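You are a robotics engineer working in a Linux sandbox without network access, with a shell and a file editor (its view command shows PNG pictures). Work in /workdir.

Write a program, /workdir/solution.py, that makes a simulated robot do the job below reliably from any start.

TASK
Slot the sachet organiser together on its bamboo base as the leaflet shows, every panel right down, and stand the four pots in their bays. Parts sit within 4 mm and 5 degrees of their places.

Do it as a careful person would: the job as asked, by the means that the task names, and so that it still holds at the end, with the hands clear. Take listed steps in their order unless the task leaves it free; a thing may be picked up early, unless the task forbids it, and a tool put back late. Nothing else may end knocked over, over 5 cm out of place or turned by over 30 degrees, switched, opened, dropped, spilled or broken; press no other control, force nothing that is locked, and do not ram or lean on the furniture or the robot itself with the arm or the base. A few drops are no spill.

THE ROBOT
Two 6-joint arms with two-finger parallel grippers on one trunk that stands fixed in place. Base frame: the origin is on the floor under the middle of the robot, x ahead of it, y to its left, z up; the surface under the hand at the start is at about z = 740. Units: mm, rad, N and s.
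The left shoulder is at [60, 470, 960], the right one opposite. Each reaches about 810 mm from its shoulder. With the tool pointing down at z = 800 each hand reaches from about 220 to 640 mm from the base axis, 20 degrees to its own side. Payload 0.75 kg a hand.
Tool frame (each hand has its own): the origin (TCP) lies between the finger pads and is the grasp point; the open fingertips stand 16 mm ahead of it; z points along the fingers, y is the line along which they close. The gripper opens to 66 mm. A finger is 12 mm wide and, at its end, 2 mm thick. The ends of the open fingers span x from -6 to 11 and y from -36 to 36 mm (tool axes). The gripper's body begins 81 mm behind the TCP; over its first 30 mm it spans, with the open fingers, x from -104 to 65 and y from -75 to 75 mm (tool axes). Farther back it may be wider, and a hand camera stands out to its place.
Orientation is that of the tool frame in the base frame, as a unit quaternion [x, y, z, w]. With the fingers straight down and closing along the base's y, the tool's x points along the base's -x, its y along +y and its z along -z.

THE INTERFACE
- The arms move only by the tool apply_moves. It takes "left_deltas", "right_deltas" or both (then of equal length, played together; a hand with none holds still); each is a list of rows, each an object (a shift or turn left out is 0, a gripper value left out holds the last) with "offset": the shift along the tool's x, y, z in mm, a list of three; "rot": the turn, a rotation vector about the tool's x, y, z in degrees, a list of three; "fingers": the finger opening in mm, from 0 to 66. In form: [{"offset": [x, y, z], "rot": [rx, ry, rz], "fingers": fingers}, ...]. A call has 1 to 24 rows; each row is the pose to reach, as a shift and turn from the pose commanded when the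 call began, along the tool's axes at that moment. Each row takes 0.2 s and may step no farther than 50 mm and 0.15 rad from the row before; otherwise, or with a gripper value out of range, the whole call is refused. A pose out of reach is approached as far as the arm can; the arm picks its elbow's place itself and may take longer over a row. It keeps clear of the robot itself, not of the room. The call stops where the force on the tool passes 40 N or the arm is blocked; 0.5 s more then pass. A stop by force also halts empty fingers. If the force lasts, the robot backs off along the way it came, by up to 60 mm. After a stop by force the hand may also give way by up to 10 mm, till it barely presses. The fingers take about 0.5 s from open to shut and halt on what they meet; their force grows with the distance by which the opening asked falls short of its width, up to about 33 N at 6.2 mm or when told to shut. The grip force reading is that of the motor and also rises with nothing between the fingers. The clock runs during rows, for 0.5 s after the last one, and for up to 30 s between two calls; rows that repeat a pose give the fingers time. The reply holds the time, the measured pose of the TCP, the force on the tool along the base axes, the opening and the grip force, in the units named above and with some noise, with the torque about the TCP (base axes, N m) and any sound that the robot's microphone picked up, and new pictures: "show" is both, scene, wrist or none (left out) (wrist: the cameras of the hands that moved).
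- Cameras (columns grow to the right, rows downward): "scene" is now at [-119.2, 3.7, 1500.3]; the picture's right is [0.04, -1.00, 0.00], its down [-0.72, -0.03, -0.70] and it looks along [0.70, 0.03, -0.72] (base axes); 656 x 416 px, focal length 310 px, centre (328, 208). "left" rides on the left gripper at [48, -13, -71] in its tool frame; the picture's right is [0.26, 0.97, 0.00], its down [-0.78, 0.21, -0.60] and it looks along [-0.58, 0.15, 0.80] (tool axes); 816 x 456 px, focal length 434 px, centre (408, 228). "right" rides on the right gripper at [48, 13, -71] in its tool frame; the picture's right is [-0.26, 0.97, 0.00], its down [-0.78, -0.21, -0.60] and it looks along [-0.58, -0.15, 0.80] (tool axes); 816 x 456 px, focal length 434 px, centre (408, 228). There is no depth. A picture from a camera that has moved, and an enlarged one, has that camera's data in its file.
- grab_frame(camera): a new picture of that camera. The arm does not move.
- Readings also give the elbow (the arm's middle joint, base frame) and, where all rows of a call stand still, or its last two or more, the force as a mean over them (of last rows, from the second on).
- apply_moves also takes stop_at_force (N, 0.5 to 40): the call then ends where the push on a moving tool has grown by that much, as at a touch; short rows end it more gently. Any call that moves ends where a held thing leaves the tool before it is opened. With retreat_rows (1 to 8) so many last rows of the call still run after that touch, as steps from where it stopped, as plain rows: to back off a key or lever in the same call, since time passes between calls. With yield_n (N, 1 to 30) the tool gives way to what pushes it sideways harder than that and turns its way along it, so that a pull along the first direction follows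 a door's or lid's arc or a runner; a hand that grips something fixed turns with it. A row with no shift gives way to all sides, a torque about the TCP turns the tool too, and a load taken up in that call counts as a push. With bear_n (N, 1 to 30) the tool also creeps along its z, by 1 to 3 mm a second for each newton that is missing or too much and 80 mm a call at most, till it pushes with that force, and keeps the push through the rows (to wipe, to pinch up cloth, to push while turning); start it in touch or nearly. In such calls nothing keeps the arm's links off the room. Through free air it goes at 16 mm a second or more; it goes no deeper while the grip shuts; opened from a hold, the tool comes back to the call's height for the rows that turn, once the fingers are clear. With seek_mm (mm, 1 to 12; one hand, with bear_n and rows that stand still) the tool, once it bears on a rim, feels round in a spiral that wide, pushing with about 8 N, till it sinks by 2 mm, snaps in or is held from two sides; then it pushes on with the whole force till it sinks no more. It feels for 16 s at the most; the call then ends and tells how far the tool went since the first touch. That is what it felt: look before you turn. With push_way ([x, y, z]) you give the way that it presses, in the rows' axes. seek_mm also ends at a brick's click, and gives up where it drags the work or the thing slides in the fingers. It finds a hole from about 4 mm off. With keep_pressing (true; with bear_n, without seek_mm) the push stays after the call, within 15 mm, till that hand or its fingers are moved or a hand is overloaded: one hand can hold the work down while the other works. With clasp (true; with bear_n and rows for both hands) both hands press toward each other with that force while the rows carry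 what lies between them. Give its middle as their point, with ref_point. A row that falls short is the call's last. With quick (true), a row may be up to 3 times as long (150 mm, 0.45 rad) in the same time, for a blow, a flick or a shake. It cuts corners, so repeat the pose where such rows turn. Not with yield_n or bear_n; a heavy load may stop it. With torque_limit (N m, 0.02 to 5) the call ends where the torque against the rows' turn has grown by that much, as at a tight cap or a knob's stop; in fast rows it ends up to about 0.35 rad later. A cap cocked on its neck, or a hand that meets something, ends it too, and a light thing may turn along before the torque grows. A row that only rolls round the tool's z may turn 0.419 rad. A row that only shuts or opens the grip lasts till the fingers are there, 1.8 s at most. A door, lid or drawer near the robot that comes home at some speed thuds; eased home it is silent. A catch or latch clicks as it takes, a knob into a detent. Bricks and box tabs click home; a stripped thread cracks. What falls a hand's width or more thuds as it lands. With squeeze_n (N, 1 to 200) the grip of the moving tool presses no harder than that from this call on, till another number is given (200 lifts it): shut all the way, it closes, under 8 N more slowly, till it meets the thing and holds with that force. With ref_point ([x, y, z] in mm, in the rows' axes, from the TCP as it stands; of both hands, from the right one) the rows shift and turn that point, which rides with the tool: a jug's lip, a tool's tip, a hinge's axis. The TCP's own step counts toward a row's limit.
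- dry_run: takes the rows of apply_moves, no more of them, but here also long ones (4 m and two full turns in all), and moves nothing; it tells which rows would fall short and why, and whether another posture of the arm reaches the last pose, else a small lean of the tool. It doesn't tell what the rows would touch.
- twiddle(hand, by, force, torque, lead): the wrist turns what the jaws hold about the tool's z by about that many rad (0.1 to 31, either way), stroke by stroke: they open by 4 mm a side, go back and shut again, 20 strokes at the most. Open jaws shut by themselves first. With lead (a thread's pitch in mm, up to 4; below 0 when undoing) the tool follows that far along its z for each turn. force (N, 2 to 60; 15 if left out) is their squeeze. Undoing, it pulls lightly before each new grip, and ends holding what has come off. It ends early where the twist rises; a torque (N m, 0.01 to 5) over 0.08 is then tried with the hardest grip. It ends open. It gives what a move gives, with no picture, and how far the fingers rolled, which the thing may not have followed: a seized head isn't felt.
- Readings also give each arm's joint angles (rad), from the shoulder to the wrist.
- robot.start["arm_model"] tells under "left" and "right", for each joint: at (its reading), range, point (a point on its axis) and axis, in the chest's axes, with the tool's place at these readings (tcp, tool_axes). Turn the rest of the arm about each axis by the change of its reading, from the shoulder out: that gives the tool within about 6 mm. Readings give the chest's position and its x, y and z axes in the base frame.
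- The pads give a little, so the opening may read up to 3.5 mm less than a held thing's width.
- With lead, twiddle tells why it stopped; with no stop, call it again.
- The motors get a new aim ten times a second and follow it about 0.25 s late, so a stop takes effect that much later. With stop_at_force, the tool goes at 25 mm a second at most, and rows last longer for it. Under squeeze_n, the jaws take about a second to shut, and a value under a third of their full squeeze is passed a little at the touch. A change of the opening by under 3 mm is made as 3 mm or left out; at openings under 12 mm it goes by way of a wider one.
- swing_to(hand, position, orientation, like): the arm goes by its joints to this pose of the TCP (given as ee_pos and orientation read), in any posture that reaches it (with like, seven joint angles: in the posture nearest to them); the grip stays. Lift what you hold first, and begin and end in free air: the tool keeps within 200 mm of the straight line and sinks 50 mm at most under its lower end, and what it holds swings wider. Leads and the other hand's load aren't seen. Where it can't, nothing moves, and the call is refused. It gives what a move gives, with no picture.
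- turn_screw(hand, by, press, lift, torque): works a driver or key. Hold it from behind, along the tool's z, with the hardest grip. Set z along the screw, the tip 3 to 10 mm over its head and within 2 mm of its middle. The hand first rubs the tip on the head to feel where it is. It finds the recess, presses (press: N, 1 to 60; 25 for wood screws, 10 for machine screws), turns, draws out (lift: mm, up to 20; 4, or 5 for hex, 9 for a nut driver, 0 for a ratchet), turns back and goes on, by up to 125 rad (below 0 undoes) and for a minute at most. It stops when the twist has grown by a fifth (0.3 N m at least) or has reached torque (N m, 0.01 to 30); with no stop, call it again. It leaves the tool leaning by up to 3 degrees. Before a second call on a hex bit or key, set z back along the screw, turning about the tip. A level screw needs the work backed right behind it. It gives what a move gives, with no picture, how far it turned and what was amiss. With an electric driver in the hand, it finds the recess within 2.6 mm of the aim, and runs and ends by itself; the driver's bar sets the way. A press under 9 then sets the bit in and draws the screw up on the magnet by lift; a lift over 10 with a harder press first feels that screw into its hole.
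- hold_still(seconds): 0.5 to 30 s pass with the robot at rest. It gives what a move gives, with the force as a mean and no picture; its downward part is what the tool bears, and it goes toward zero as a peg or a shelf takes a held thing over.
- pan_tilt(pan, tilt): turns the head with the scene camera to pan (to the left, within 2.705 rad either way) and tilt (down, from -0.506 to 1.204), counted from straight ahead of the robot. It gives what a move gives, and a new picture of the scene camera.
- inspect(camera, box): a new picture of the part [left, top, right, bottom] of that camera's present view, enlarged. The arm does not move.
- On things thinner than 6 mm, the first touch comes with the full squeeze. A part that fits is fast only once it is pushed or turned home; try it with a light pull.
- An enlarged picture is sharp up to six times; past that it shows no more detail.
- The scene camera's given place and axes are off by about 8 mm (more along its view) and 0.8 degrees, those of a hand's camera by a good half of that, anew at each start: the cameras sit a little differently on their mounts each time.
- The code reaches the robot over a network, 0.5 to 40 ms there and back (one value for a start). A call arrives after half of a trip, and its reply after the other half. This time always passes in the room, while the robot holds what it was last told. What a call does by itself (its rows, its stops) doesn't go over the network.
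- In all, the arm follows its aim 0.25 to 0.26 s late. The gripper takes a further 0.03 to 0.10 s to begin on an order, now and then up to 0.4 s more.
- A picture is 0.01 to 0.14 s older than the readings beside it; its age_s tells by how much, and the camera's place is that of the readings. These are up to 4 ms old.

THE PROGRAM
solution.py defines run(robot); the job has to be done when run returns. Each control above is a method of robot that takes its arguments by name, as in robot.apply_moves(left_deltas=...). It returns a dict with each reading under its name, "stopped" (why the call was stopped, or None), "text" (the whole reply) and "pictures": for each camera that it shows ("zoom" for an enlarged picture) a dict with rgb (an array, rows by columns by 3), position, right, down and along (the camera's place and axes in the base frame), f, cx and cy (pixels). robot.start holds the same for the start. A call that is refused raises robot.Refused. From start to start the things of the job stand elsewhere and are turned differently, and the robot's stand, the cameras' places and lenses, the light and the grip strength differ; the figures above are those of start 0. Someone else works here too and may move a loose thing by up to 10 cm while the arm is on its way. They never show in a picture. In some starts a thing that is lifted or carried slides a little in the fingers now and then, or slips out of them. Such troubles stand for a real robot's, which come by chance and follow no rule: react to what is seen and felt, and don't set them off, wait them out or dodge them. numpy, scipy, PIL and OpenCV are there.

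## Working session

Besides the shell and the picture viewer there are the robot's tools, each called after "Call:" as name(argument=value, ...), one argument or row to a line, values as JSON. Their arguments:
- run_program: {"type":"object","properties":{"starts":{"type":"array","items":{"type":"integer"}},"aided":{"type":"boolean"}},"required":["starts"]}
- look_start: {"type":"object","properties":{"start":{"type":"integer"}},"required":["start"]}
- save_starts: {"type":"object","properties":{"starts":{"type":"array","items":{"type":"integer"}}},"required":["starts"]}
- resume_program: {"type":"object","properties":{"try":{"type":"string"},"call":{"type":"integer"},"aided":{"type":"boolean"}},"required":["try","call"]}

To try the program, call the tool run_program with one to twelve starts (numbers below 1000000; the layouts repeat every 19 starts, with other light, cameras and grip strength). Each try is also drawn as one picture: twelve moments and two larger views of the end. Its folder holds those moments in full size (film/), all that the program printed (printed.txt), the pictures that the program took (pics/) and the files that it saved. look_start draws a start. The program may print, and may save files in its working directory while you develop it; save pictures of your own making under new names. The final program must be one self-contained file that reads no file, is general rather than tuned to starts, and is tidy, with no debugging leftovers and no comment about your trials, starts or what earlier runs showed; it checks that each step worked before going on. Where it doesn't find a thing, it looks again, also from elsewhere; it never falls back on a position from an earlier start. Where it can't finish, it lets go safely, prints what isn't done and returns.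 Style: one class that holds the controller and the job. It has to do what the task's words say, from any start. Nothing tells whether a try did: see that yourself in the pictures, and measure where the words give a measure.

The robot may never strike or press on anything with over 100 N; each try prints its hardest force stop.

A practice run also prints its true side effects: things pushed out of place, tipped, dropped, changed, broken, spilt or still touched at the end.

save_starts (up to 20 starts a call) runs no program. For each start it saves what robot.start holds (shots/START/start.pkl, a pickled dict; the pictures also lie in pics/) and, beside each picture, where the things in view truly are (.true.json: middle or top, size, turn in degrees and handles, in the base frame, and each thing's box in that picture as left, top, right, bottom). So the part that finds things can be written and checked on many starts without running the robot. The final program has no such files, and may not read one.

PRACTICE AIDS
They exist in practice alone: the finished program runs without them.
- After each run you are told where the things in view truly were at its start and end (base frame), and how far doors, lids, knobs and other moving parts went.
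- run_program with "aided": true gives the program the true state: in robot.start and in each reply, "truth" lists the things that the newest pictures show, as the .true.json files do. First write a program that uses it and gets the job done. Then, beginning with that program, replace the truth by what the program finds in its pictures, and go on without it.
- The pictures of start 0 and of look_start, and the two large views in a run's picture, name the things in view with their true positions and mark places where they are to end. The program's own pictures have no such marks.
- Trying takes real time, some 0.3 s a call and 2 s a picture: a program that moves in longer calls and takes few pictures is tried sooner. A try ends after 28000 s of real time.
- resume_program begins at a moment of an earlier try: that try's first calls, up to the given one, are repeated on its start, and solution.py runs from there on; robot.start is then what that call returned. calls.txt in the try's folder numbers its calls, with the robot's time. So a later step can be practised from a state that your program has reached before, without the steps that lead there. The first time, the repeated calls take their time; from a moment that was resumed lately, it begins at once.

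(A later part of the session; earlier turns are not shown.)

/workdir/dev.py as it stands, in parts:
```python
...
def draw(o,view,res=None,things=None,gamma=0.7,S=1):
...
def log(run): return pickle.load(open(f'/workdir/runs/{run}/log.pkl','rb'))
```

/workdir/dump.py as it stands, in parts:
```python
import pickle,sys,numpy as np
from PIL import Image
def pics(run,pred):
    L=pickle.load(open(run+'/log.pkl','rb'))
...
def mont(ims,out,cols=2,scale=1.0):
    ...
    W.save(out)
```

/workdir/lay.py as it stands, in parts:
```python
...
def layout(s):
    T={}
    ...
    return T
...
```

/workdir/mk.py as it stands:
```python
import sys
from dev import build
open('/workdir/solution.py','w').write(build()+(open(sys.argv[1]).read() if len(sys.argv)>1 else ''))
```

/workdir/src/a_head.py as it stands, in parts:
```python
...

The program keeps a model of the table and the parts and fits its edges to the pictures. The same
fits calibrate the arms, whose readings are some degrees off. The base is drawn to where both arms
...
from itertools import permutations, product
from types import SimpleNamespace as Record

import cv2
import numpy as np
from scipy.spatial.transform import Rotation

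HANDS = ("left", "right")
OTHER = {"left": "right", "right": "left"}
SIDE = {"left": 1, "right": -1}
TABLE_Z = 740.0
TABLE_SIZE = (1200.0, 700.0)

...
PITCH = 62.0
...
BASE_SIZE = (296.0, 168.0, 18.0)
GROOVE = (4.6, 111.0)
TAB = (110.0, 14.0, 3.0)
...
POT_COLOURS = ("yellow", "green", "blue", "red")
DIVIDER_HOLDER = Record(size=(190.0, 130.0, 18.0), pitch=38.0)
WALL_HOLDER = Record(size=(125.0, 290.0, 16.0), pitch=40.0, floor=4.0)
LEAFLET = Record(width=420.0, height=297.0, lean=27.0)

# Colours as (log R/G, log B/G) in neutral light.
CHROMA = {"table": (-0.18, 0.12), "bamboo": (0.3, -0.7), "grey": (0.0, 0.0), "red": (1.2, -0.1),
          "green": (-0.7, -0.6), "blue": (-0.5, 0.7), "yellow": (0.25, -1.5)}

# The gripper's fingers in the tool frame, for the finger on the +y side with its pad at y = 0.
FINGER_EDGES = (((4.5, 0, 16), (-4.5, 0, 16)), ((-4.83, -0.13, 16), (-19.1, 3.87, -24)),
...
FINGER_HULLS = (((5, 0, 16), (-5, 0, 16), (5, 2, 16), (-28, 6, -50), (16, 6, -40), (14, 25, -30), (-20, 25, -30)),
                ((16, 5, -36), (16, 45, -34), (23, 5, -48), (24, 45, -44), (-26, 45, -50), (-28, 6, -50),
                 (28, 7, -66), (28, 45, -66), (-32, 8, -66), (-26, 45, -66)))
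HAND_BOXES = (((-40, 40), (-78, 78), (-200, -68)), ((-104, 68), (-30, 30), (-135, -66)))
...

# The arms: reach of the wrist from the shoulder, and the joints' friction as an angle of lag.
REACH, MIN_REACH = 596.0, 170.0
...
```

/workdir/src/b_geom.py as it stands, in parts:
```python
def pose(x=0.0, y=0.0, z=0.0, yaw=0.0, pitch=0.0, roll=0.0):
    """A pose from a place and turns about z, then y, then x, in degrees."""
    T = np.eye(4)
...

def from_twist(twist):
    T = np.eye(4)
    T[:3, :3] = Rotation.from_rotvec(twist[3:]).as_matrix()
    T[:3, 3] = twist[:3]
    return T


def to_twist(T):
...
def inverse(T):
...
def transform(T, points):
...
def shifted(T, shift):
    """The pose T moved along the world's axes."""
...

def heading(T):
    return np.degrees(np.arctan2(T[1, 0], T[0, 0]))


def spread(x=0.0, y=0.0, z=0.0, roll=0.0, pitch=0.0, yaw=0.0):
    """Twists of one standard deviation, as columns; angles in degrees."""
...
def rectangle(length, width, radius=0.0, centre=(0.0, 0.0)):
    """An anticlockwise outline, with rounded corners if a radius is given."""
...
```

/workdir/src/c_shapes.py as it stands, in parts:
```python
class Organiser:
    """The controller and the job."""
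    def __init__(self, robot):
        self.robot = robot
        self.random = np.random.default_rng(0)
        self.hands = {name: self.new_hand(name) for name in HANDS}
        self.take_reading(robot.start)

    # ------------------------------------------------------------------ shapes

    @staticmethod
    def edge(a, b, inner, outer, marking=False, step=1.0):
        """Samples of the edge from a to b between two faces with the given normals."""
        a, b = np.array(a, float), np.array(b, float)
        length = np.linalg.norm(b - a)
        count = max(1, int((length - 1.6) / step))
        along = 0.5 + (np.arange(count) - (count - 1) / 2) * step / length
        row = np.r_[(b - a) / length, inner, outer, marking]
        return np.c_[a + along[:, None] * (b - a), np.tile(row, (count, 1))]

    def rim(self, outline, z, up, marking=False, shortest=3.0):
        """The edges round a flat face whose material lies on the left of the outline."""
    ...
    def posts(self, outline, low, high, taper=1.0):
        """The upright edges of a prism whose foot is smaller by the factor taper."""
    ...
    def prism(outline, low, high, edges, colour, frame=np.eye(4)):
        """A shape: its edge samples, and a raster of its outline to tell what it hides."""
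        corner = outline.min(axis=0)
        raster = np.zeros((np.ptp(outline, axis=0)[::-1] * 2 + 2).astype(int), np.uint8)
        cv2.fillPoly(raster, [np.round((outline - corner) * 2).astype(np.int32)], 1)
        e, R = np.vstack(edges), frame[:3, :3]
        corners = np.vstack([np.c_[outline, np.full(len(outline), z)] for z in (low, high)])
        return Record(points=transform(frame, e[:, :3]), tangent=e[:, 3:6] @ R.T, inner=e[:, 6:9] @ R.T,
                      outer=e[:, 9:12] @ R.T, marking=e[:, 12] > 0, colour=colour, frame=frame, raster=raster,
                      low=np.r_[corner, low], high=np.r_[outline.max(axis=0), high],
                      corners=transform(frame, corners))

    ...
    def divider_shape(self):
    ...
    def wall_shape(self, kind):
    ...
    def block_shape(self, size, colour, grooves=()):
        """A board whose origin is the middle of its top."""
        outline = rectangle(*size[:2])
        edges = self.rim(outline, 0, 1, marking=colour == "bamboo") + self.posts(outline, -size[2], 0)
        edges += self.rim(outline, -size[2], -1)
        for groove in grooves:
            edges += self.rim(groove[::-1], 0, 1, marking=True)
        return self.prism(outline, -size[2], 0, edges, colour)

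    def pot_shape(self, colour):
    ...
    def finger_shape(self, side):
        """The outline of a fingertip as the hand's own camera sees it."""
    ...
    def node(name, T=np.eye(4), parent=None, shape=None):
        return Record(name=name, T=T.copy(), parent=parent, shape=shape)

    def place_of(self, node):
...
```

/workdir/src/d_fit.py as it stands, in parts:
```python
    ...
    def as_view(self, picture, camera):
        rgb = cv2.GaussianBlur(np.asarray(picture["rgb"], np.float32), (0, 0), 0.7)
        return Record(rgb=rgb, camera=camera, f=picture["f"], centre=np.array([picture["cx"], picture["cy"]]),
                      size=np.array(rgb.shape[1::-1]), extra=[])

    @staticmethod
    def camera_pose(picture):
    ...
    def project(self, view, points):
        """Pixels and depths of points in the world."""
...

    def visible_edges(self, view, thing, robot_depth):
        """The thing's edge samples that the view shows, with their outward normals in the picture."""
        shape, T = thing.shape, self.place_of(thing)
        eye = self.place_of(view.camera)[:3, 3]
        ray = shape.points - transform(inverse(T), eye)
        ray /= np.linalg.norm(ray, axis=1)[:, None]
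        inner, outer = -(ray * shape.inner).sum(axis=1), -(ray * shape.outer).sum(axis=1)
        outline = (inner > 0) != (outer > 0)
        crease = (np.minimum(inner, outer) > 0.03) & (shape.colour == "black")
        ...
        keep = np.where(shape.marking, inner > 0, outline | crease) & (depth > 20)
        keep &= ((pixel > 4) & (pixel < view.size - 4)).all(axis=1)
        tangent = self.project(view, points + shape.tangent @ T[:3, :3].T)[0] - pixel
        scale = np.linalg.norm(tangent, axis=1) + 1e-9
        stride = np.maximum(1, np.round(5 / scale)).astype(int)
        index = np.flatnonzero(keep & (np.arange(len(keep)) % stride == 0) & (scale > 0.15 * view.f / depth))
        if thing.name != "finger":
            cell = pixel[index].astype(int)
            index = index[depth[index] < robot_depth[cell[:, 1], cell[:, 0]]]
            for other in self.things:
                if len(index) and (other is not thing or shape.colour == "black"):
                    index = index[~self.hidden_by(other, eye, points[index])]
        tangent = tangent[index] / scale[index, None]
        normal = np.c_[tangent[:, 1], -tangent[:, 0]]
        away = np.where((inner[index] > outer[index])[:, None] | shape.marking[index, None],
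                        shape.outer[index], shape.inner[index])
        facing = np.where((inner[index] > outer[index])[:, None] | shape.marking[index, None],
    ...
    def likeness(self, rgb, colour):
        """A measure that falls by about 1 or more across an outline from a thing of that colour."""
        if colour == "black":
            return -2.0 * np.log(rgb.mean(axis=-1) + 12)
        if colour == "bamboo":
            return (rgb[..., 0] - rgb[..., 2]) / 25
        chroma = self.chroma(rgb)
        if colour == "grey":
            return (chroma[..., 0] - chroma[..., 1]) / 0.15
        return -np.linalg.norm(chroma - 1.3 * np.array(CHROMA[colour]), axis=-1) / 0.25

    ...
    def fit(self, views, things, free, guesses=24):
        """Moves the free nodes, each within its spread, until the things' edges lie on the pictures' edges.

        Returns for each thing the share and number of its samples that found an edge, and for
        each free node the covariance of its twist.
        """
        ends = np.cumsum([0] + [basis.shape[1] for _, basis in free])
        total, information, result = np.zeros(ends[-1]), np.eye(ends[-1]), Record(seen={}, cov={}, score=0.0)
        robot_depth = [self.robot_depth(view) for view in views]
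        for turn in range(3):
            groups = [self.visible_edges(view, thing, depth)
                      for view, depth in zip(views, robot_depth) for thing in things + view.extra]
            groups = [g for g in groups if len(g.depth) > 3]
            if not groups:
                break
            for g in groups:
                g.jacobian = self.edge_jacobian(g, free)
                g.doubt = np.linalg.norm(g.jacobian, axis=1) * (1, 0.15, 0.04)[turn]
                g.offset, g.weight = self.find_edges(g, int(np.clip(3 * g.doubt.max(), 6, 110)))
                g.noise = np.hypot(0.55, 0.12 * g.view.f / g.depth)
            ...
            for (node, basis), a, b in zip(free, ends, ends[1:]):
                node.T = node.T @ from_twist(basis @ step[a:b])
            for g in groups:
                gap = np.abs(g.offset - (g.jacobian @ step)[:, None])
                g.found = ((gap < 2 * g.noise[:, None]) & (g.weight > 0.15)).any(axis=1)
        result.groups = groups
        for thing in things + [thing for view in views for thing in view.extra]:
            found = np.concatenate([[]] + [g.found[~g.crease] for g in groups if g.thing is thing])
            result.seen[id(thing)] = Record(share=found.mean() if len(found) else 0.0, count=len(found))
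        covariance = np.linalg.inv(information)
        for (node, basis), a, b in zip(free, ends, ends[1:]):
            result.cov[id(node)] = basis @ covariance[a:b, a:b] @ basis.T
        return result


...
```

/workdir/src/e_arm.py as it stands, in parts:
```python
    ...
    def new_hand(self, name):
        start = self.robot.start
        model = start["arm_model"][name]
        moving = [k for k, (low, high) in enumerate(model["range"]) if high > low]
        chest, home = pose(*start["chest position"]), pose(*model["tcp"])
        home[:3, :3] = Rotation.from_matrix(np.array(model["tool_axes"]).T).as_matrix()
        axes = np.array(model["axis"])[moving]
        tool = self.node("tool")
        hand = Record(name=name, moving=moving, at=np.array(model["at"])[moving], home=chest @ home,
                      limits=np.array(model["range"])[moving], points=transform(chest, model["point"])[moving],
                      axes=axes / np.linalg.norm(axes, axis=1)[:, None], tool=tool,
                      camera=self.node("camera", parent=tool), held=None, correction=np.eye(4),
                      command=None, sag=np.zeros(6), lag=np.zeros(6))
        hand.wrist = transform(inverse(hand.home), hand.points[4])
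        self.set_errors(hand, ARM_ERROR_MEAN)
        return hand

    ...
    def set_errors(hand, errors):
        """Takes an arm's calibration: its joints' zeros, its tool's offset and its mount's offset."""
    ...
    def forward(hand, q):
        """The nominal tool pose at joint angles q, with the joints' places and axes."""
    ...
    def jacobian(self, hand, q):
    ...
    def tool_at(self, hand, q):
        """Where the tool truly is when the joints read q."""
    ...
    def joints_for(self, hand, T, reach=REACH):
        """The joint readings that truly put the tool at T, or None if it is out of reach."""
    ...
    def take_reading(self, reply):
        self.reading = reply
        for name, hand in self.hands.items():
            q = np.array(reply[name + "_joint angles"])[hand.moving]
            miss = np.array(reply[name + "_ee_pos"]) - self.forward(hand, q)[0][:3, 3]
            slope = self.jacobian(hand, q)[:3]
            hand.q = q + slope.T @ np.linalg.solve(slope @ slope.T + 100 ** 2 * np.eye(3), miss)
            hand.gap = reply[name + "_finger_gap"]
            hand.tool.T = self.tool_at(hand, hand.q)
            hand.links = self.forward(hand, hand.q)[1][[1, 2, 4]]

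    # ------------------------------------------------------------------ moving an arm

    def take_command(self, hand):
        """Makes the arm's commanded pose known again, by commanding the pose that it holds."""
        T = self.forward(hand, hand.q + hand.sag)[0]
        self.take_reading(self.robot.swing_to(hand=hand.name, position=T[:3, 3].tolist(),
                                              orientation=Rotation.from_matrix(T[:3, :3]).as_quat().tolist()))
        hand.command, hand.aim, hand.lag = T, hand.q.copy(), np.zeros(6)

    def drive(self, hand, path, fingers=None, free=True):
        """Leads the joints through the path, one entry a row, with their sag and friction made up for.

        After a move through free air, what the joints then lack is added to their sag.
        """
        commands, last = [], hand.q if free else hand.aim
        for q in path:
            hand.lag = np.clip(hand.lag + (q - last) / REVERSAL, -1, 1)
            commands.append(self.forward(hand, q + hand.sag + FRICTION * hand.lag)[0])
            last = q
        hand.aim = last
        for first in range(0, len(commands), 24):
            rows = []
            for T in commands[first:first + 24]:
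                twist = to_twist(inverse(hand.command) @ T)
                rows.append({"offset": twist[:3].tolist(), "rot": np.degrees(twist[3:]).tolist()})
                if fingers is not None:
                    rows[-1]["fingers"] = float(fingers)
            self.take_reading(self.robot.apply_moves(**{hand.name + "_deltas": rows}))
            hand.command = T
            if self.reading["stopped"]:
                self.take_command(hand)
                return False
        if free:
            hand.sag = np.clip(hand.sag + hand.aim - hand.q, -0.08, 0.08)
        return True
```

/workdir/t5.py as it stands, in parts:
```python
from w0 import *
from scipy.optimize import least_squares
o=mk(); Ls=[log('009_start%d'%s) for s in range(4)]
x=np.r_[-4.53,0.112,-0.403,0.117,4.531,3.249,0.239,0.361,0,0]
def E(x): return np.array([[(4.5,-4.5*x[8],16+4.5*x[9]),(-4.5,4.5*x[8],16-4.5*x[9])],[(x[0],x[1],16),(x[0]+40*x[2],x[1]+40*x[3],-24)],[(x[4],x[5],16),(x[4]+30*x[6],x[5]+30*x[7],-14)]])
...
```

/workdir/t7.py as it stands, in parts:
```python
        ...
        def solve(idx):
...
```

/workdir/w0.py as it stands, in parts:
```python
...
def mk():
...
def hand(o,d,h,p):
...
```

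```bash
cd /workdir && cat > t13.py <<'E'
from dev import *
np.set_printoptions(precision=1)
for r in ['012_start0','012_start1']:
  for h in('left','right'):
    L=[d for d in log(r) if d['tag']!='creep' and d['h']==h]
    E=np.array([d['cmd']-d['q'] for d in L])*1000; M=np.array([d['q']-d['q0'] for d in L])*1000
    Tq=np.array([(d['J']*np.r_[[.001]*3,1,1,1][:,None]).T@d['F'] for d in L]); lev=np.array([d['J'][2] for d in L])/500
    print(r,h)
    for j in range(6):
        X=np.c_[Tq[:,j],np.ones(len(E)),lev[:,j]*(j in(1,2,4))]; a=np.linalg.lstsq(X,E[:,j],rcond=None)[0]
        ok=abs(M[:,j])>3; S=np.sign(M[ok,j]); l=lev[ok,j]
        Y=np.c_[S,np.ones(ok.sum()),l,S*abs(l)] if j in(1,2,4) else np.c_[S,np.ones(ok.sum())]; b=np.linalg.lstsq(Y,E[ok,j],rcond=None)[0]
        print('  j%d mrad/Nm,const,lev'%j,a,'res %.1f'%np.std(E[:,j]-X@a),'| band,centre,lev,band*lev',b,'res %.1f'%np.std(E[ok,j]-Y@b),'lev',lev[:,j].min().round(2),lev[:,j].max().round(2))
E
python3 t13.py
```

```text
012_start0 left
  j0 mrad/Nm,const,lev [-4.5  0.   0. ] res 5.5 | band,centre,lev,band*lev [6.  0.1] res 1.8 lev 0.0 0.0
  j1 mrad/Nm,const,lev [-0.6 -0.  18.8] res 10.1 | band,centre,lev,band*lev [-1.2  0.6 18.9 13.9] res 3.1 lev -1.25 -0.47
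  j2 mrad/Nm,const,lev [-4.2 12.2 40.1] res 5.2 | band,centre,lev,band*lev [ 9.7 11.1 37.1 -3.5] res 5.3 lev -0.78 -0.57
  j3 mrad/Nm,const,lev [ 0.9 -0.   0. ] res 3.7 | band,centre,lev,band*lev [ 1.8 -0.5] res 2.7 lev -0.15 0.13
  j4 mrad/Nm,const,lev [ 0.7  1.7 -6.6] res 3.8 | band,centre,lev,band*lev [ 1.8  1.6 -8.5 -7. ] res 3.7 lev -0.16 0.01
  j5 mrad/Nm,const,lev [-73.2   1.2   0. ] res 4.3 | band,centre,lev,band*lev [5.2 0.5] res 4.0 lev -0.0 0.0
012_start0 right
  j0 mrad/Nm,const,lev [-3.3 -1.1  0. ] res 5.3 | band,centre,lev,band*lev [ 6.  -1.8] res 2.4 lev -0.0 -0.0
  j1 mrad/Nm,const,lev [-0.8  0.8 23. ] res 10.3 | band,centre,lev,band*lev [ 0.5  3.1 24.5 12.9] res 2.8 lev -1.24 -0.46
  j2 mrad/Nm,const,lev [ -3.7 -16.2 -13.9] res 4.4 | band,centre,lev,band*lev [  9.9 -15.2 -12.   -5.5] res 4.8 lev -0.79 -0.57
  j3 mrad/Nm,const,lev [-2.2  0.9  0. ] res 4.1 | band,centre,lev,band*lev [1.5 1.1] res 3.8 lev -0.15 0.14
  j4 mrad/Nm,const,lev [ 0.4 -0.7 29.3] res 4.0 | band,centre,lev,band*lev [ 1.3 -0.8 28.2 -1.7] res 4.0 lev -0.17 0.01
  j5 mrad/Nm,const,lev [-68.5  -2.    0. ] res 4.5 | band,centre,lev,band*lev [ 4.4 -2.2] res 3.4 lev -0.0 0.0
012_start1 left
  j0 mrad/Nm,const,lev [-2.9 -1.4  0. ] res 5.1 | band,centre,lev,band*lev [ 4.6 -1.2] res 2.4 lev 0.0 0.0
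  j1 mrad/Nm,const,lev [ 0.1  3.7 23.6] res 10.0 | band,centre,lev,band*lev [ 1.8  2.2 20.5  9.5] res 3.3 lev -1.25 -0.47
  j2 mrad/Nm,const,lev [ -3.5 -11.6  -2.2] res 6.3 | band,centre,lev,band*lev [ 10.1 -15.3  -6.2  -4.9] res 6.6 lev -0.78 -0.57
  j3 mrad/Nm,const,lev [-2.5  1.4  0. ] res 4.2 | band,centre,lev,band*lev [1.9 1.9] res 3.4 lev -0.15 0.13
  j4 mrad/Nm,const,lev [-0.3 -0.4 16.1] res 3.9 | band,centre,lev,band*lev [ 0.7 -0.3 10.7 -1. ] res 3.9 lev -0.16 0.01
  j5 mrad/Nm,const,lev [-63.1  -1.3   0. ] res 4.2 | band,centre,lev,band*lev [ 4.7 -0.3] res 3.4 lev -0.0 0.0
012_start1 right
  j0 mrad/Nm,const,lev [-2.6 -0.2  0. ] res 4.4 | band,centre,lev,band*lev [ 4.2 -0.6] res 2.2 lev -0.0 -0.0
  j1 mrad/Nm,const,lev [-0.9  3.  23.1] res 9.6 | band,centre,lev,band*lev [ 1.   2.1 20.1 10.8] res 2.8 lev -1.24 -0.45
  j2 mrad/Nm,const,lev [-4.   6.4 27.4] res 5.1 | band,centre,lev,band*lev [ 4.2  4.2 23.6  6.6] res 5.0 lev -0.78 -0.57
  j3 mrad/Nm,const,lev [0.2 1.5 0. ] res 3.5 | band,centre,lev,band*lev [2.  1.5] res 2.6 lev -0.15 0.13
  j4 mrad/Nm,const,lev [ 0.3 -0.2  8.2] res 3.6 | band,centre,lev,band*lev [ 0.3  0.2 12.6  5.2] res 3.4 lev -0.16 0.01
  j5 mrad/Nm,const,lev [-73.7  -0.6   0. ] res 3.5 | band,centre,lev,band*lev [ 4.6 -0.1] res 3.0 lev -0.0 0.0
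```

```bash
cd /workdir
python3 - <<'E'
s=open('src/a_head.py').read()
a=s.index("# Colours as"); b=s.index("# The gripper's fingers")
s=s[:a]+'''# Colours as (log R/G, log B/G) in neutral light.
CHROMA = {"table": (-0.12, 0.06), "grey": (0.0, -0.01), "bamboo": (0.28, -0.48), "red": (0.8, -0.08),
          "green": (-0.43, -0.35), "blue": (-0.33, 0.56), "yellow": (0.22, -0.8)}

'''+s[b:]
a=s.index("# The arms:")
s=s[:a]+'''# The arms: the wrist's reach from the shoulder, and the angles by which the joints sag and lag.
REACH, EASY_REACH, MIN_REACH = 598.0, 560.0, 170.0
SAG = np.array([0, 0, -11, 0, 0, 0]) * 1e-3
FRICTION = np.array([5, 0, 7, 2, 1.5, 4.5]) * 1e-3
SHOULDER_SAG, SHOULDER_FRICTION = -4.0e-5, 2.3e-5
REVERSAL = 2.5e-3
ARM_ERROR_MEAN = np.r_[np.zeros(6), 3.7, 0, -1, np.zeros(9)]
ARM_ERROR_SPREAD = np.r_[np.full(6, 0.03), 0.7, 0.7, 1.5, np.full(3, 0.005), 12, 10, 3, 0.005, 0.005, 0.012]
OPEN = 66.0


class Trouble(Exception):
    """A step did not work."""


'''
s=s.replace("LEAFLET = Record(width=420.0, height=297.0, lean=27.0)\n","")
s=s.replace("from scipy.spatial.transform import Rotation","from scipy.optimize import least_squares\nfrom scipy.spatial import ConvexHull\nfrom scipy.spatial.transform import Rotation")
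s=s.replace("GROOVE = (4.6, 111.0)","GROOVE = (4.9, 111.0)").replace("TABLE_SIZE = (1200.0, 700.0)","TABLE_SIZE = (700.0, 1200.0, 25.0)")
open('src/a_head.py','w').write(s)

s=open('src/b_geom.py').read()
s=s.replace('''def from_twist''','''def downward(x=0.0, y=0.0, z=0.0, yaw=0.0, tilt=0.0):
    """A tool pose with the fingers down, tilted toward the heading yaw, and the camera behind them."""
    return pose(x, y, z, yaw, 180 - tilt)


def from_twist''')
s=s.replace('''def heading(T):''','''def between(A, B, share):
    """The pose that lies this share of the way from A to B."""
    return A @ from_twist(share * to_twist(inverse(A) @ B))


def heading(T):''')
open('src/b_geom.py','w').write(s)

s=open('src/c_shapes.py').read()
s=s.replace('''        self.hands = {name: self.new_hand(name) for name in HANDS}
        self.take_reading(robot.start)
''','''        self.reading = {}
        self.head = self.new_camera("scene", None)
        self.hands = {name: self.new_hand(name) for name in HANDS}
        self.left, self.right = self.hands.values()
        self.take_reading(robot.start)
        self.things = []
        self.table = self.node("table", pose(600, 0, TABLE_Z), None, self.block_shape(TABLE_SIZE, "table"))
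        grooves = [rectangle(*GROOVE, 0, (k * PITCH, 0)) for k in range(-2, 3)]
        self.base = self.board("base", BASE_SIZE, "bamboo", grooves)
        self.divider_holder = self.board("divider holder", DIVIDER_HOLDER.size, "grey")
        self.wall_holder = self.board("wall holder", WALL_HOLDER.size, "grey")
        self.dividers = [self.node("divider", pose(k * DIVIDER_HOLDER.pitch, yaw=90), self.divider_holder,
                                   self.divider_shape()) for k in range(2, -3, -1)]
        self.walls = {kind: self.node(kind + " wall", pose(k * WALL_HOLDER.pitch, 0, -WALL_HOLDER.depth, 90),
                                      self.wall_holder, self.wall_shape(kind))
                      for k, kind in enumerate(WALL_HOLDER.order, -1)}
        self.pots = [self.node(colour + " pot", pose(z=TABLE_Z), None, self.pot_shape(colour))
                     for colour in POT_COLOURS]
        self.parts = [*self.dividers, *self.walls.values(), *self.pots]

    def board(self, name, size, colour, grooves=()):
        return self.node(name, pose(z=TABLE_Z + size[2], yaw=-90), None, self.block_shape(size, colour, grooves))
''')
s=s.replace('''        edges = self.rim(outline, 0, 1, marking=colour == "bamboo") + self.posts(outline, -size[2], 0)
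        edges += self.rim(outline, -size[2], -1)
''','''        edges = self.rim(outline, 0, 1, marking=colour != "grey")
        if colour != "table":
            edges += self.posts(outline, -size[2], 0) + self.rim(outline, -size[2], -1)
''')
s=s.replace('''    @staticmethod
    def rides_on''','''    def family(self, root):
        """The root and the parts that ride on it."""
        return [root] + [part for part in self.parts if part.parent is root]

    def outline_of(self, things):
        """Points along the things' edges, in the world."""
        return np.vstack([np.empty((0, 3))] + [transform(self.place_of(thing), thing.shape.points[::3])
                                               for thing in things])

    @staticmethod
    def rides_on''')
s=s.replace("return Record(name=name, T=T.copy(), parent=parent, shape=shape)","return Node(name=name, T=T.copy(), parent=parent, shape=shape)")
open('src/c_shapes.py','w').write(s)
s=open('src/a_head.py').read()
s=s.replace("pitch=40.0, floor=4.0)",'pitch=40.0, depth=12.0, order=("notched", "tall", "low"))')
s=s.replace('''from types import SimpleNamespace as Record
''','''from types import SimpleNamespace
''').replace('''HANDS = (''','''
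class Record(SimpleNamespace):
    """Named fields; two records are the same only if they are one object."""

    __eq__, __ne__, __hash__ = object.__eq__, object.__ne__, object.__hash__


HANDS = (''')
open('src/a_head.py','w').write(s)
s=open('src/c_shapes.py').read().replace("return Node(","return Record("); open('src/c_shapes.py','w').write(s)

s=open('src/d_fit.py').read()
s=s.replace("result.seen[id(thing)]","result.seen[thing]").replace("result.cov[id(node)]","result.cov[node]")
s=s.replace('''        return Record(rgb=rgb, camera=camera, f=picture["f"], centre=np.array([picture["cx"], picture["cy"]]),
                      size=np.array(rgb.shape[1::-1]), extra=[])
''','''        view = Record(rgb=rgb, camera=camera, f=picture["f"], centre=np.array([picture["cx"], picture["cy"]]),
                      size=np.array(rgb.shape[1::-1]), extra=[])
        view.robot_depth = self.robot_depth(view)
        return view
''')
s=s.replace("def visible_edges(self, view, thing, robot_depth):","def visible_edges(self, view, thing):").replace("< robot_depth[cell","< view.robot_depth[cell")
s=s.replace('''        robot_depth = [self.robot_depth(view) for view in views]
''','').replace('''[self.visible_edges(view, thing, depth)
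                      for view, depth in zip(views, robot_depth) for thing in things + view.extra]''','''[self.visible_edges(view, thing) for view in views for thing in things + view.extra]''')
s=s.replace('''        return -np.linalg.norm(chroma - 1.3 * np.array(CHROMA[colour]), axis=-1) / 0.25''','''        if colour == "table":
            return (chroma[..., 1] - chroma[..., 0]) / 0.3 + 2.0 * np.log(rgb.mean(axis=-1) + 12)
        return -np.linalg.norm(chroma - 1.5 * np.array(CHROMA[colour]), axis=-1) / 0.25''')
open('src/d_fit.py','w').write(s)

s=open('src/e_arm.py').read()
s=s.replace('''camera=self.node("camera", parent=tool), held=None, correction=np.eye(4),
                      command=None, sag=np.zeros(6), lag=np.zeros(6))''','''camera=self.new_camera(name, tool), held=None, correction=np.eye(4),
                      command=None, sag=np.zeros(6), lag=np.zeros(6))
        read = pose(*start[name + "_ee_pos"])
        read[:3, :3] = Rotation.from_quat(start[name + "_orientation"]).as_matrix()
        hand.camera.T = inverse(read) @ hand.camera.T''')
s=s.replace('''        self.reading = reply
        for name''','''        reply = self.reading = {**self.reading, "stopped": None, **reply}
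        for name''')
s=s[:s.index("    # ------------------------------------------------------------------ moving an arm")]+'''    # ------------------------------------------------------------------ moving an arm

    def command_for(self, hand, q):
        """The pose to command so that the joints, which sag and lag, come to read q."""
        lever = np.linalg.norm((self.forward(hand, q)[0][:3, 3] - hand.points[1])[:2]) * np.eye(6)[1]
        sag, friction = SAG + SHOULDER_SAG * lever, FRICTION + SHOULDER_FRICTION * lever
        return self.forward(hand, q + sag + hand.sag + friction * hand.lag)[0]

    def take_command(self, hand):
        """Makes the arm's commanded pose known again, by commanding the pose that it holds."""
        hand.lag = np.zeros(6)
        T = self.command_for(hand, hand.q)
        self.take_reading(self.robot.swing_to(hand=hand.name, position=T[:3, 3].tolist(),
                                              orientation=Rotation.from_matrix(T[:3, :3]).as_quat().tolist()))
        hand.command, hand.aim = T, hand.q

    def drive(self, hand, path, fingers=None):
        """Leads the joints through a path, one entry a row."""
        commands = []
        for q in path:
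            hand.lag = np.clip(hand.lag + (q - hand.aim) / REVERSAL, -1, 1)
            hand.aim = q
            commands.append(self.command_for(hand, q))
        for first in range(0, len(commands), 24):
            rows = []
            for T in commands[first:first + 24]:
                twist = to_twist(inverse(hand.command) @ T)
                rows.append({"offset": twist[:3].tolist(), "rot": np.degrees(twist[3:]).tolist()})
                if fingers is not None:
                    rows[-1]["fingers"] = float(fingers)
            self.take_reading(self.robot.apply_moves(**{hand.name + "_deltas": rows}))
            hand.command = T
            stopped = self.reading["stopped"]
            if stopped:
                self.take_command(hand)
                raise Trouble(f"the {hand.name} arm was stopped: {stopped}")

    def follow(self, hand, corners, pace, fingers=None):
        """Drives along straight joint moves between the corners, at most pace mm a row, easing in and out."""
        path = np.vstack([np.linspace(a, b, 8, endpoint=False) for a, b in zip(corners, corners[1:])] + corners[-1:])
        poses = [self.forward(hand, q)[0] for q in path]
        steps = np.array([to_twist(inverse(A) @ B) for A, B in zip(poses, poses[1:])])
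        length = np.maximum(np.linalg.norm(steps[:, :3], axis=1), 330 * np.linalg.norm(steps[:, 3:], axis=1))
        length = np.r_[0, np.cumsum(length + 1e-6)]
        count = int(length[-1] / pace) + 3
        speed = np.minimum(3, np.minimum(np.arange(count) + 1, count - np.arange(count)))
        at = np.cumsum(speed) / speed.sum() * length[-1]
        self.drive(hand, np.array([np.interp(at, length, joint) for joint in path.T]).T, fingers)

    def reachable(self, hand, T):
        q = self.joints_for(hand, T)
        if q is None:
            raise Trouble(f"the {hand.name} hand cannot reach {T[:3, 3].round()}")
        return q

    def glide(self, hand, *poses, pace=8.0, fingers=None):
        """Moves the tool along straight lines through the poses."""
        poses = [self.tool_at(hand, hand.aim), *poses]
        corners = [self.reachable(hand, between(A, B, share))
                   for A, B in zip(poses, poses[1:]) for share in (0.25, 0.5, 0.75, 1)]
        self.follow(hand, [hand.aim] + corners, pace, fingers)

    def settle(self, hand, T, tolerance=1.2, point=(0, 0, 0), weights=(1, 1, 0.6)):
        """Brings the tool to T in free air, until a point that rides on it is within the tolerance.

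        A joint that is asked for a tiny step sticks and then jumps too far. So the wrist is left
        as it is when nearly right, and the arm's joints make up for it by creeping.
        """
        goal = self.reachable(hand, T)
        for _ in range(10):
            lever = hand.tool.T[:3, :3] @ point
            miss = transform(T, point) - hand.tool.T[:3, 3] - lever
            step = goal - hand.q
            step[3:] *= np.abs(step[3:]) > 0.0055
            if np.linalg.norm(miss * weights) < tolerance and not step[3:].any():
                break
            slope = self.jacobian(hand, hand.q)
            slope = slope[:3] + np.cross(slope[3:].T, lever).T
            step[:3] = np.linalg.solve(slope[:, :3], miss - slope[:, 3:] @ step[3:])
            hand.aim, hand.lag = hand.q, np.zeros(6)
            self.drive(hand, [hand.q + step] * (3 if np.abs(step).max() > 2 * REVERSAL else 6))
            hand.sag = np.clip(hand.sag + 0.5 * (hand.aim - hand.q), -0.03, 0.03)
        hand.aim = hand.q

    def set_fingers(self, hand, opening):
        self.drive(hand, [hand.aim] * 4, opening)
'''
open('src/e_arm.py','w').write(s)
E
cat > src/f_look.py <<'E'

    # ------------------------------------------------------------------ looking

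    def new_camera(self, name, parent):
        picture = self.robot.start["pictures"][name]
        camera = self.node(name, self.camera_pose(picture), parent)
        camera.lens = Record(camera=camera, f=picture["f"], centre=np.array([picture["cx"], picture["cy"]]),
                             size=np.array(np.shape(picture["rgb"])[1::-1]))
        return camera

    def snap(self, camera, points=None, margin=25.0):
        """A new view from a camera, enlarged round the points if some are given."""
        if points is None:
            self.take_reading(self.robot.grab_frame(camera=camera.name))
            return self.as_view(self.reading["pictures"][camera.name], camera)
        lens = camera.lens
        pixel, depth = self.project(lens, points)
        extent = np.ptp(pixel, axis=0) + 2 * margin * lens.f / depth.min()
        size = lens.size * np.clip((extent / lens.size).max(), 1 / 6, 1)
        corner = np.clip((pixel.min(axis=0) + pixel.max(axis=0) - size) / 2, 0, lens.size - size)
        self.take_reading(self.robot.inspect(camera=camera.name, box=[int(v) for v in (*corner, *corner + size)]))
        return self.as_view(self.reading["pictures"]["zoom"], camera)

    def colour_map(self, view, colour):
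        """How much of each pixel's neighbourhood has the colour, with the light judged by the table."""
        chroma, light = self.chroma(view.rgb), view.rgb.mean(axis=2)
        spots = np.array(list(product(range(-250, 100, 15), range(-450, 450, 15), [0])))
        column, row = np.clip(self.project(view, transform(self.table.T, spots))[0], 0, view.size - 1).astype(int).T
        chroma += CHROMA["table"] - np.median(chroma[row, column], axis=0)
        distances = []
        for name, hue in CHROMA.items():
            depth = np.clip(chroma @ hue / np.dot(hue, hue), 0.75, 1.8)
            too_dark = light < 0.5 * np.median(light[row, column]) if name == "table" else 0
            distances.append(np.linalg.norm(chroma - depth[..., None] * hue, axis=2) + too_dark)
        nearest = np.argmin(distances, axis=0) == list(CHROMA).index(colour)
        return cv2.GaussianBlur(nearest.astype(np.float32), (0, 0), 1.2)

    def template(self, thing):
        """Points that show a thing's colour, and points on the table round it, in the thing's frame."""
        points = transform(inverse(thing.T), self.outline_of(self.family(thing)))
        middle = np.r_[0, 0, points[:, 2].mean()]
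        extent = np.abs(points[:, :2]).max(axis=0)
        inside = middle + (points - middle) * np.r_[1 - (0.03 * extent + 4) / extent, 0.9]
        outline = rectangle(*(2.08 * extent + 20))
        ring = np.vstack([np.linspace(a, b, 8, endpoint=False) for a, b in zip(outline, np.roll(outline, 1, axis=0))])
        ring = np.c_[ring, np.full(len(ring), TABLE_Z - thing.T[2, 3])]
        return inside[self.random.choice(len(inside), 70)], ring

    def candidates(self, view, thing, count=3):
        """The places where the picture looks most like the thing, the likeliest first."""
        colours = self.colour_map(view, thing.shape.colour)
        inside, ring = self.template(thing)
        points = np.vstack([inside, ring])
        weights = np.r_[np.full(len(inside), 1 / len(inside)), np.full(len(ring), -0.5 / len(ring))]

        def rate(places, yaws):
            rows = []
            for yaw in yaws:
                world = transform(pose(z=thing.T[2, 3], yaw=yaw), points) + np.c_[places, 0 * places[:, 0]][:, None]
                pixel = self.project(view, world)[0].astype(np.float32) - 0.5
                rows.append(np.c_[places, np.full(len(places), yaw),
                                  cv2.remap(colours, pixel, None, cv2.INTER_LINEAR) @ weights])
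            return np.vstack(rows)

        turn = 15 if thing is self.table else 45 if thing in self.pots else 60
        span = np.array([250, 250]) if thing is self.table else np.array(TABLE_SIZE[:2]) / 2 - 20
        places = transform(self.table.T, list(product(*(np.arange(-s, s, 14) for s in span), [0])))[:, :2]
        for other in self.things:
            if other.parent is None and other is not thing:
                places = places[self.distance_to(other.T, other.shape, places) > 20]
        rated, found = rate(places, heading(thing.T) + np.arange(-turn, turn, 10)), []
        for _ in range(count):
            best = rated[np.argmax(rated[:, 3])]
            rated = rated[np.linalg.norm(rated[:, :2] - best[:2], axis=1) > 40]
            fine = rate(best[:2] + np.mgrid[-15:16:3, -15:16:3].reshape(2, -1).T, best[2] + np.arange(-24, 25, 3))
            found.append(fine[np.argmax(fine[:, 3])])
        return [pose(x, y, thing.T[2, 3], yaw) for x, y, yaw, score in sorted(found, key=lambda f: -f[3])
                if score > 0.2]

    @staticmethod
    def distance_to(T, shape, points):
        """How far points lie, seen from above, from the footprint of a board or pot placed at T."""
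        local = (points[:, :2] - T[:2, 3]) @ T[:2, :2]
        return np.linalg.norm(np.maximum(np.abs(local) - shape.high[:2], 0), axis=1)

    @staticmethod
    def confirmed(result, things, share=0.6):
        """Whether enough of the things' edges were found where the model has them."""
        seen = [result.seen[thing] for thing in things]
        count = sum(s.count for s in seen)
        return count >= 30 and sum(s.share * s.count for s in seen) > share * count

    def find(self, thing):
        """Searches the table for a thing that stands on it; returns the close view that confirms it, or None."""
        before, family = thing.T, self.family(thing)
        for T in self.candidates(self.snap(self.head), thing):
            thing.T = T
            view = self.snap(self.head, self.outline_of(family))
            result = self.fit([view], family, [(thing, spread(5, 5, yaw=12 if thing in self.pots else 3))], 60)
            if self.confirmed(result, family):
                self.things += [member for member in family if member not in self.things]
                return view
        thing.T = before
        return None

    def survey(self):
        """Finds the table and all on it, and calibrates the head's camera by them."""
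        roots = [self.base, self.divider_holder, self.wall_holder, *self.pots]
        for pan, tilt in ((0.08, 0.82), (0.25, 0.75), (-0.1, 0.9)):
            self.take_reading(self.robot.pan_tilt(pan=pan, tilt=tilt))
            picture = self.reading["pictures"]["scene"]
            self.head.T, self.things = self.camera_pose(picture), []
            wide = self.as_view(picture, self.head)
            self.table.T = next(iter(self.candidates(wide, self.table, 1)), self.table.T)
            self.fit([wide], [self.table], [(self.table, spread(20, 20, yaw=2)),
                                            (self.head, spread(5, 5, 12, 0.6, 0.6, 0.6))])
            views = {root: self.find(root) for root in roots}
            views = {root: view or self.find(root) for root, view in views.items()}
            if all(views.values()):
                free = [(root, spread(2, 2, yaw=1)) for root in [self.table, *roots]]
                self.fit([wide, *views.values()], [self.table, *self.things],
                         free + [(self.head, spread(2, 2, 4, 0.2, 0.2, 0.2))], 4)
                return
        raise Trouble("cannot find the " + ", ".join(root.name for root in roots if not views[root]))

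    # ------------------------------------------------------------------ calibrating an arm

    def viewpoint(self, hand, target, yaw, tilt, height):
        """A tool pose at this height from which the hand's camera sees the target just beyond the fingertips."""
        T = downward(z=height, yaw=yaw, tilt=tilt)
        camera = T @ hand.camera.T
        ray = camera[:3, :3] @ [0, -0.2, 1]
        offset = target - camera[:3, 3]
        return self.within_reach(hand, shifted(T, offset - ray * offset[2] / ray[2]))

    def within_reach(self, hand, T):
        """The pose, drawn toward the shoulder if the arm would have to stretch for it."""
        wrist = transform(T, hand.wrist) - hand.points[1]
        room = np.sqrt(max(EASY_REACH ** 2 - wrist[2] ** 2, 0)) / np.linalg.norm(wrist[:2])
        return shifted(T, np.r_[wrist[:2] * min(room - 1, 0), 0])

    def calibrate_camera(self, hand):
        """Finds where the camera sits on the hand from the outline of the fingers."""
        views = []
        for opening in (24, OPEN):
            self.set_fingers(hand, opening)
            views.append(self.snap(hand.camera))
            views[-1].extra = [self.node("finger", pose(y=side * hand.gap / 2), hand.tool, self.finger_shape(side))
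                               for side in (1, -1)]
        before = hand.camera.T
        result = self.fit(views, [], [(hand.camera, spread(3.5, 3.5, 5, 0.3, 0.3, 0.3))], 100)
        if not self.confirmed(result, list(result.seen), 0.7):
            hand.camera.T = before
        return hand.camera.T is not before

    def calibrate(self, hand, holder):
        """Finds the errors of an arm's readings from pictures of the things in several postures."""
        sightings, camera_known = [], False
        for thing, swing, tilt in ((self.base, 0, 20), (self.base, 35, 10), (self.base, -35, 25), (self.base, 10, 0),
                                   (holder, 25, 0), (holder, -25, 25), (holder, -60, 10)):
            target = thing.T[:3, 3]
            yaw = np.degrees(np.arctan2(*(target - hand.points[1])[1::-1])) + swing * SIDE[hand.name]
            self.travel(hand, self.viewpoint(hand, target, yaw, tilt, TABLE_Z + 235))
            camera_known = camera_known or self.calibrate_camera(hand)
            doubt = spread(5, 5, 3, 1.2, 1.2, 1.2) if len(sightings) > 1 else spread(12, 12, 4, 2, 2, 2.5)
            result = self.fit([self.snap(hand.camera)], [self.table, *self.things], [(hand.tool, doubt)], 150)
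            if camera_known and self.confirmed(result, [self.table, *self.things], 0.65):
                noise = result.cov[hand.tool] + spread(0.5, 0.5, 0.5, 0.08, 0.08, 0.08) ** 2
                sightings.append((hand.q, inverse(hand.tool.T), np.linalg.inv(np.linalg.cholesky(noise))))
                self.explain(hand, sightings)
        if len(sightings) < 3:
            raise Trouble(f"the {hand.name} hand's camera does not show the parts")

    def explain(self, hand, sightings):
        """Sets the arm's errors to those that best explain where its tool was seen."""
        def residuals(scaled):
            self.set_errors(hand, ARM_ERROR_MEAN + ARM_ERROR_SPREAD * scaled)
            return np.concatenate([scaled] + [weight @ to_twist(back @ self.tool_at(hand, q))
                                              for q, back, weight in sightings])

        residuals(least_squares(residuals, np.zeros(18), loss="soft_l1", f_scale=2.0, max_nfev=15).x)
        hand.tool.T = self.tool_at(hand, hand.q)
E
cat > src/g_path.py <<'E'

    # ------------------------------------------------------------------ keeping clear

    @staticmethod
    def hand_hulls(opening):
        """The fingers and the body of a hand as convex sets of points in the tool's frame."""
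        fingers = [(np.array(part) + [0, opening / 2, 0]) * [1, side, 1] for part in FINGER_HULLS for side in (1, -1)]
        return fingers + [np.array(list(product(*box)), float) for box in HAND_BOXES]

    @staticmethod
    def clearance(hulls, poses, obstacles):
        """The least distance from the hulls, at any of the poses, to the table and the obstacles' points."""
        least = min(transform(T, hull)[:, 2].min() for T in poses for hull in hulls) - TABLE_Z
        faces = [ConvexHull(hull).equations for hull in hulls]
        for T in poses:
            points = transform(inverse(T), obstacles)
            for hull, face in zip(hulls, faces):
                near = points[((points > hull.min(axis=0) - 40) & (points < hull.max(axis=0) + 40)).all(axis=1)]
                if len(near):
                    least = min(least, (near @ face[:, :3].T + face[:, 3]).max(axis=1).min())
        return min(least, 40)

    def obstacles(self, hand, *ignored):
        """Points on all that the hand must not touch: the things, and the other hand with what it holds."""
        other = self.hands[OTHER[hand.name]]
        corners = transform(other.tool.T, np.vstack(self.hand_hulls(other.gap)))
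        things = [thing for thing in self.things if thing is not hand.held and thing not in ignored]
        return np.vstack([self.outline_of(things), corners, np.linspace(*other.links[1:], 12)])

    def travel(self, hand, T, fingers=None):
        """Takes the tool and what it holds to T, as high over the things on the way as is needed."""
        hand.correction = np.eye(4)
        start, goal = self.tool_at(hand, hand.aim), self.reachable(hand, T)
        hulls, obstacles = self.hand_hulls(OPEN), self.obstacles(hand)
        if hand.held:
            hulls.append(transform(hand.held.T, hand.held.shape.corners))
        enough = min(25, self.clearance(hulls, [start, T], obstacles) - 3)
        routes = []
        for rise in (None, 0, 40, 80, 120, 170):
            corners = [hand.aim, goal]
            if rise is not None:
                level = min(start[2, 3], T[2, 3]) + rise + 30
                above = [shifted(end, [0, 0, max(level - end[2, 3], 0)]) for end in (start, T)]
                vias = [self.joints_for(hand, self.within_reach(hand, end)) for end in above]
                corners[1:1] = [q for q in vias if q is not None]
            poses = [self.tool_at(hand, q) for a, b in zip(corners, corners[1:])
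                     for q in np.linspace(a, b, 3 + int(np.abs(b - a).max() / 0.05))]
            routes.append((self.clearance(hulls, poses, obstacles), corners))
            if routes[-1][0] >= enough:
                break
        room, corners = max(routes, key=lambda route: route[0])
        if room < min(enough, 5):
            raise Trouble(f"the {hand.name} hand finds no free way")
        self.follow(hand, corners, 24 if hand.held else 36, fingers)

    def park(self, hand):
        """Takes a hand out of the other's way and out of the head's view."""
        self.travel(hand, downward(290, SIDE[hand.name] * 560, TABLE_Z + 380))
E
cat > t14.py <<'E'
from w0 import *
class Fake:
    def __init__(s,L): s.L=L; s.start=L[0]; s.pt=[d for d in L if d['tag']=='pt'][0]; s.Z=[d['pictures']['zoom'] for d in L if d['tag'][:2]=='z ']
    def pan_tilt(s,**k): return s.pt
    def grab_frame(s,camera): return s.pt
    def inspect(s,camera,box):
        p=s.pt['pictures']['scene']; c=np.array([(box[0]+box[2])/2-p['cx'],(box[1]+box[3])/2-p['cy']])/p['f']
        z=min(s.Z,key=lambda z:np.linalg.norm(np.array([328-z['cx'],208-z['cy']])/z['f']-c)); return {'pictures':{'zoom':z}}
for s in range(19,29):
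    L=log('010_start%d'%s); T=layout(s%19); o=Organiser(Fake(L)); t=time.time()
    try: o.survey()
    except Trouble as e: print(e); continue
    tr=[T['organiser base'][0],T['organiser divider'][2],T['tall organiser wall'][0]]+[[T[n][0] for n in T if n.startswith(c)][0] for c in POT_COLOURS]
    me=[o.base,o.divider_holder,o.wall_holder]+o.pots; G=pose(*tr[0]['centre'][:2],758,tr[0]['yaw'])@inverse(o.base.T)
    print(s,round(time.time()-t,1),'gauge',(G@o.base.T-o.base.T)[:2,3].round(),round(heading(G),1),np.array([[*((G@n.T)[:2,3]-a['centre'][:2]),(heading(G@n.T)-a['yaw']+45)%90-45] for n,a in zip(me[1:],tr[1:])]).ravel().round(0),(G@o.table.T)[:2,3].round())
E
python3 t14.py
```

```text
cannot find the divider holder
20 9.1 gauge [-3.  8.] 1.2 [-3.  1.  1.  3. -1.  1.  5. -1.  1. -1. -1.  0.  5. -2. -0. -0. -1.  1.] [629.  51.]
cannot find the divider holder
cannot find the divider holder, yellow pot
cannot find the blue pot
24 13.1 gauge [-5.  3.] 0.2 [ 0.  2. -0.  1. -1. -0.  2. -1.  1. -1.  0. -0.  2. -1.  0. -0. -0. -0.] [579.  99.]
25 3.8 gauge [-13.  10.] 0.9 [-2.  0. -0.  1. -1.  0.  4. -0. -1. -1. -1.  0.  2. -2. -1.  0. -2.  0.] [629. 100.]
cannot find the yellow pot
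cannot find the divider holder
cannot find the divider holder
```

```bash
cd /workdir && cat > t15.py <<'E'
exec(open('t14.py').read().split('for s in range(19,29)')[0])
ims=[]
class D(Organiser):
    def candidates(s,v,t,count=3):
        c=super().candidates(v,t,count)
        if t.name in s.tr and t.name not in s.done:
            a=s.tr[t.name]; print('   ',t.name,[(*(T[:2,3]-a['centre'][:2]).round().tolist(),round((heading(T)-a['yaw']+45)%90-45)) for T in c[:2]],end=' '); s.cur=t.name
        return c
    def confirmed(s,r,things,share=.6):
        n=sum(r.seen[t].count for t in things); sh=sum(r.seen[t].count*r.seen[t].share for t in things)/max(n,1); t=things[0]
        if t.name not in s.done:
            a=s.tr[t.name]; s.done.add(t.name); print('->',(t.T[:2,3]-a['centre'][:2]).round(),round((heading(t.T)-a['yaw']+45)%90-45),round(sh,2),n)
            if sh<.6: ims.append(draw(s,r.groups[0].view,r))
        return super().confirmed(r,things,share)
for s in (19,22,23,27):
    L=log('010_start%d'%s); T=layout(s%19); o=D(Fake(L)); t=time.time(); o.done=set(); print(s)
    tr=[T['organiser base'][0],T['organiser divider'][2],T['tall organiser wall'][0]]+[[T[n][0] for n in T if n.startswith(c)][0] for c in POT_COLOURS]
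    o.tr={n.name:a for n,a in zip([o.base,o.divider_holder,o.wall_holder]+o.pots,tr)}
    try: o.survey()
    except Trouble as e: print(e); continue
mont(ims[:4],'pics/m1.png',2,1)
E
python3 t15.py
```

```text
19
    base [(-1.0, 1.0, 0), (-25.0, 1.0, -4)] -> [-5.  1.] 0 0.92 709
    divider holder [(200.0, -275.0, 2), (308.0, -548.0, -8)] -> [ 203. -265.] 3 0.15 521
    wall holder [(-4.0, -1.0, 0), (329.0, 127.0, 10)] -> [-3.  0.] 0 0.71 739
    yellow pot [(6.0, -5.0, -2), (-18.0, 10.0, -5)] -> [-3.  1.] 0 0.77 131
    green pot [(-3.0, 4.0, 25), (-27.0, -7.0, 27)] -> [-5. -1.] 1 0.8 133
    blue pot [(-1.0, -3.0, -29), (-22.0, 4.0, -27)] -> [-3. -0.] 0 0.92 131
    red pot [(1.0, 1.0, 9), (31.0, -2.0, 10)] -> [-4. -1.] 1 0.82 129
cannot find the divider holder
22
    base [(2.0, 18.0, 4), (5.0, 42.0, 1)] -> [-4. 16.] 1 0.85 730
    divider holder [(262.0, -248.0, -2), (244.0, -251.0, -2)] -> [ 264. -236.] -4 0.17 484
    wall holder [(1.0, 18.0, 1), (340.0, 183.0, 7)] -> [ 1. 17.] 2 0.67 671
    yellow pot [(6.0, 19.0, -42), (-18.0, 26.0, -39)] -> [ 7. 27.] -41 0.36 108
    green pot [(-1.0, 15.0, 1), (20.0, 21.0, 0)] -> [-5. 13.] 1 0.79 124
    blue pot [(6.0, 15.0, 9), (30.0, 5.0, 9)] -> [ 4. 15.] 1 0.84 131
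    red pot [(0.0, 10.0, 14), (27.0, 14.0, 42)] -> [-2. 12.] 1 1.0 132
cannot find the divider holder, yellow pot
23
    base [(-1.0, -9.0, -1), (-22.0, -20.0, -4)] -> [ -4. -11.] 0 0.99 746
    divider holder [(321.0, -185.0, 20), (-8.0, -12.0, -1)] -> [ 337. -185.] 19 0.16 476
    wall holder [(3.0, -14.0, -3), (-33.0, -11.0, -3)] -> [  2. -15.] -1 0.49 743
    yellow pot [(-16.0, -11.0, -26), (-34.0, -2.0, -27)] -> [ -7. -13.] 0 0.94 114
    green pot [(-2.0, -9.0, 12), (-29.0, 2.0, 24)] -> [-4. -9.] 0 0.93 130
    blue pot [(-9.0, -9.0, 30), (-35.0, 16.0, 25)] -> [ -9. -11.] 0 0.83 134
    red pot [(-4.0, -10.0, -34), (20.0, -16.0, -8)] -> [ -3. -12.] -18 0.35 126
cannot find the blue pot
27
    base [(9.0, 7.0, 2), (-18.0, 4.0, 4)] -> [-1.  6.] 0 0.85 663
    divider holder [(247.0, -210.0, -7), (368.0, -489.0, -33)] -> [ 244. -214.] -4 0.13 486
    wall holder [(4.0, 7.0, 0), (310.0, 338.0, -41)] -> [2. 6.] 0 0.59 661
    yellow pot [(7.0, 4.0, 4), (34.0, -6.0, 4)] -> [2. 6.] 1 0.87 113
    green pot [(-2.0, 3.0, -19), (25.0, 14.0, -24)] -> [-2.  5.] 0 0.8 123
    blue pot [(3.0, 6.0, 16), (-15.0, 16.0, 13)] -> [1. 5.] 1 0.79 135
    red pot [(2.0, 5.0, 12), (20.0, 6.0, 16)] -> [-1.  3.] 1 0.83 126
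cannot find the divider holder
```

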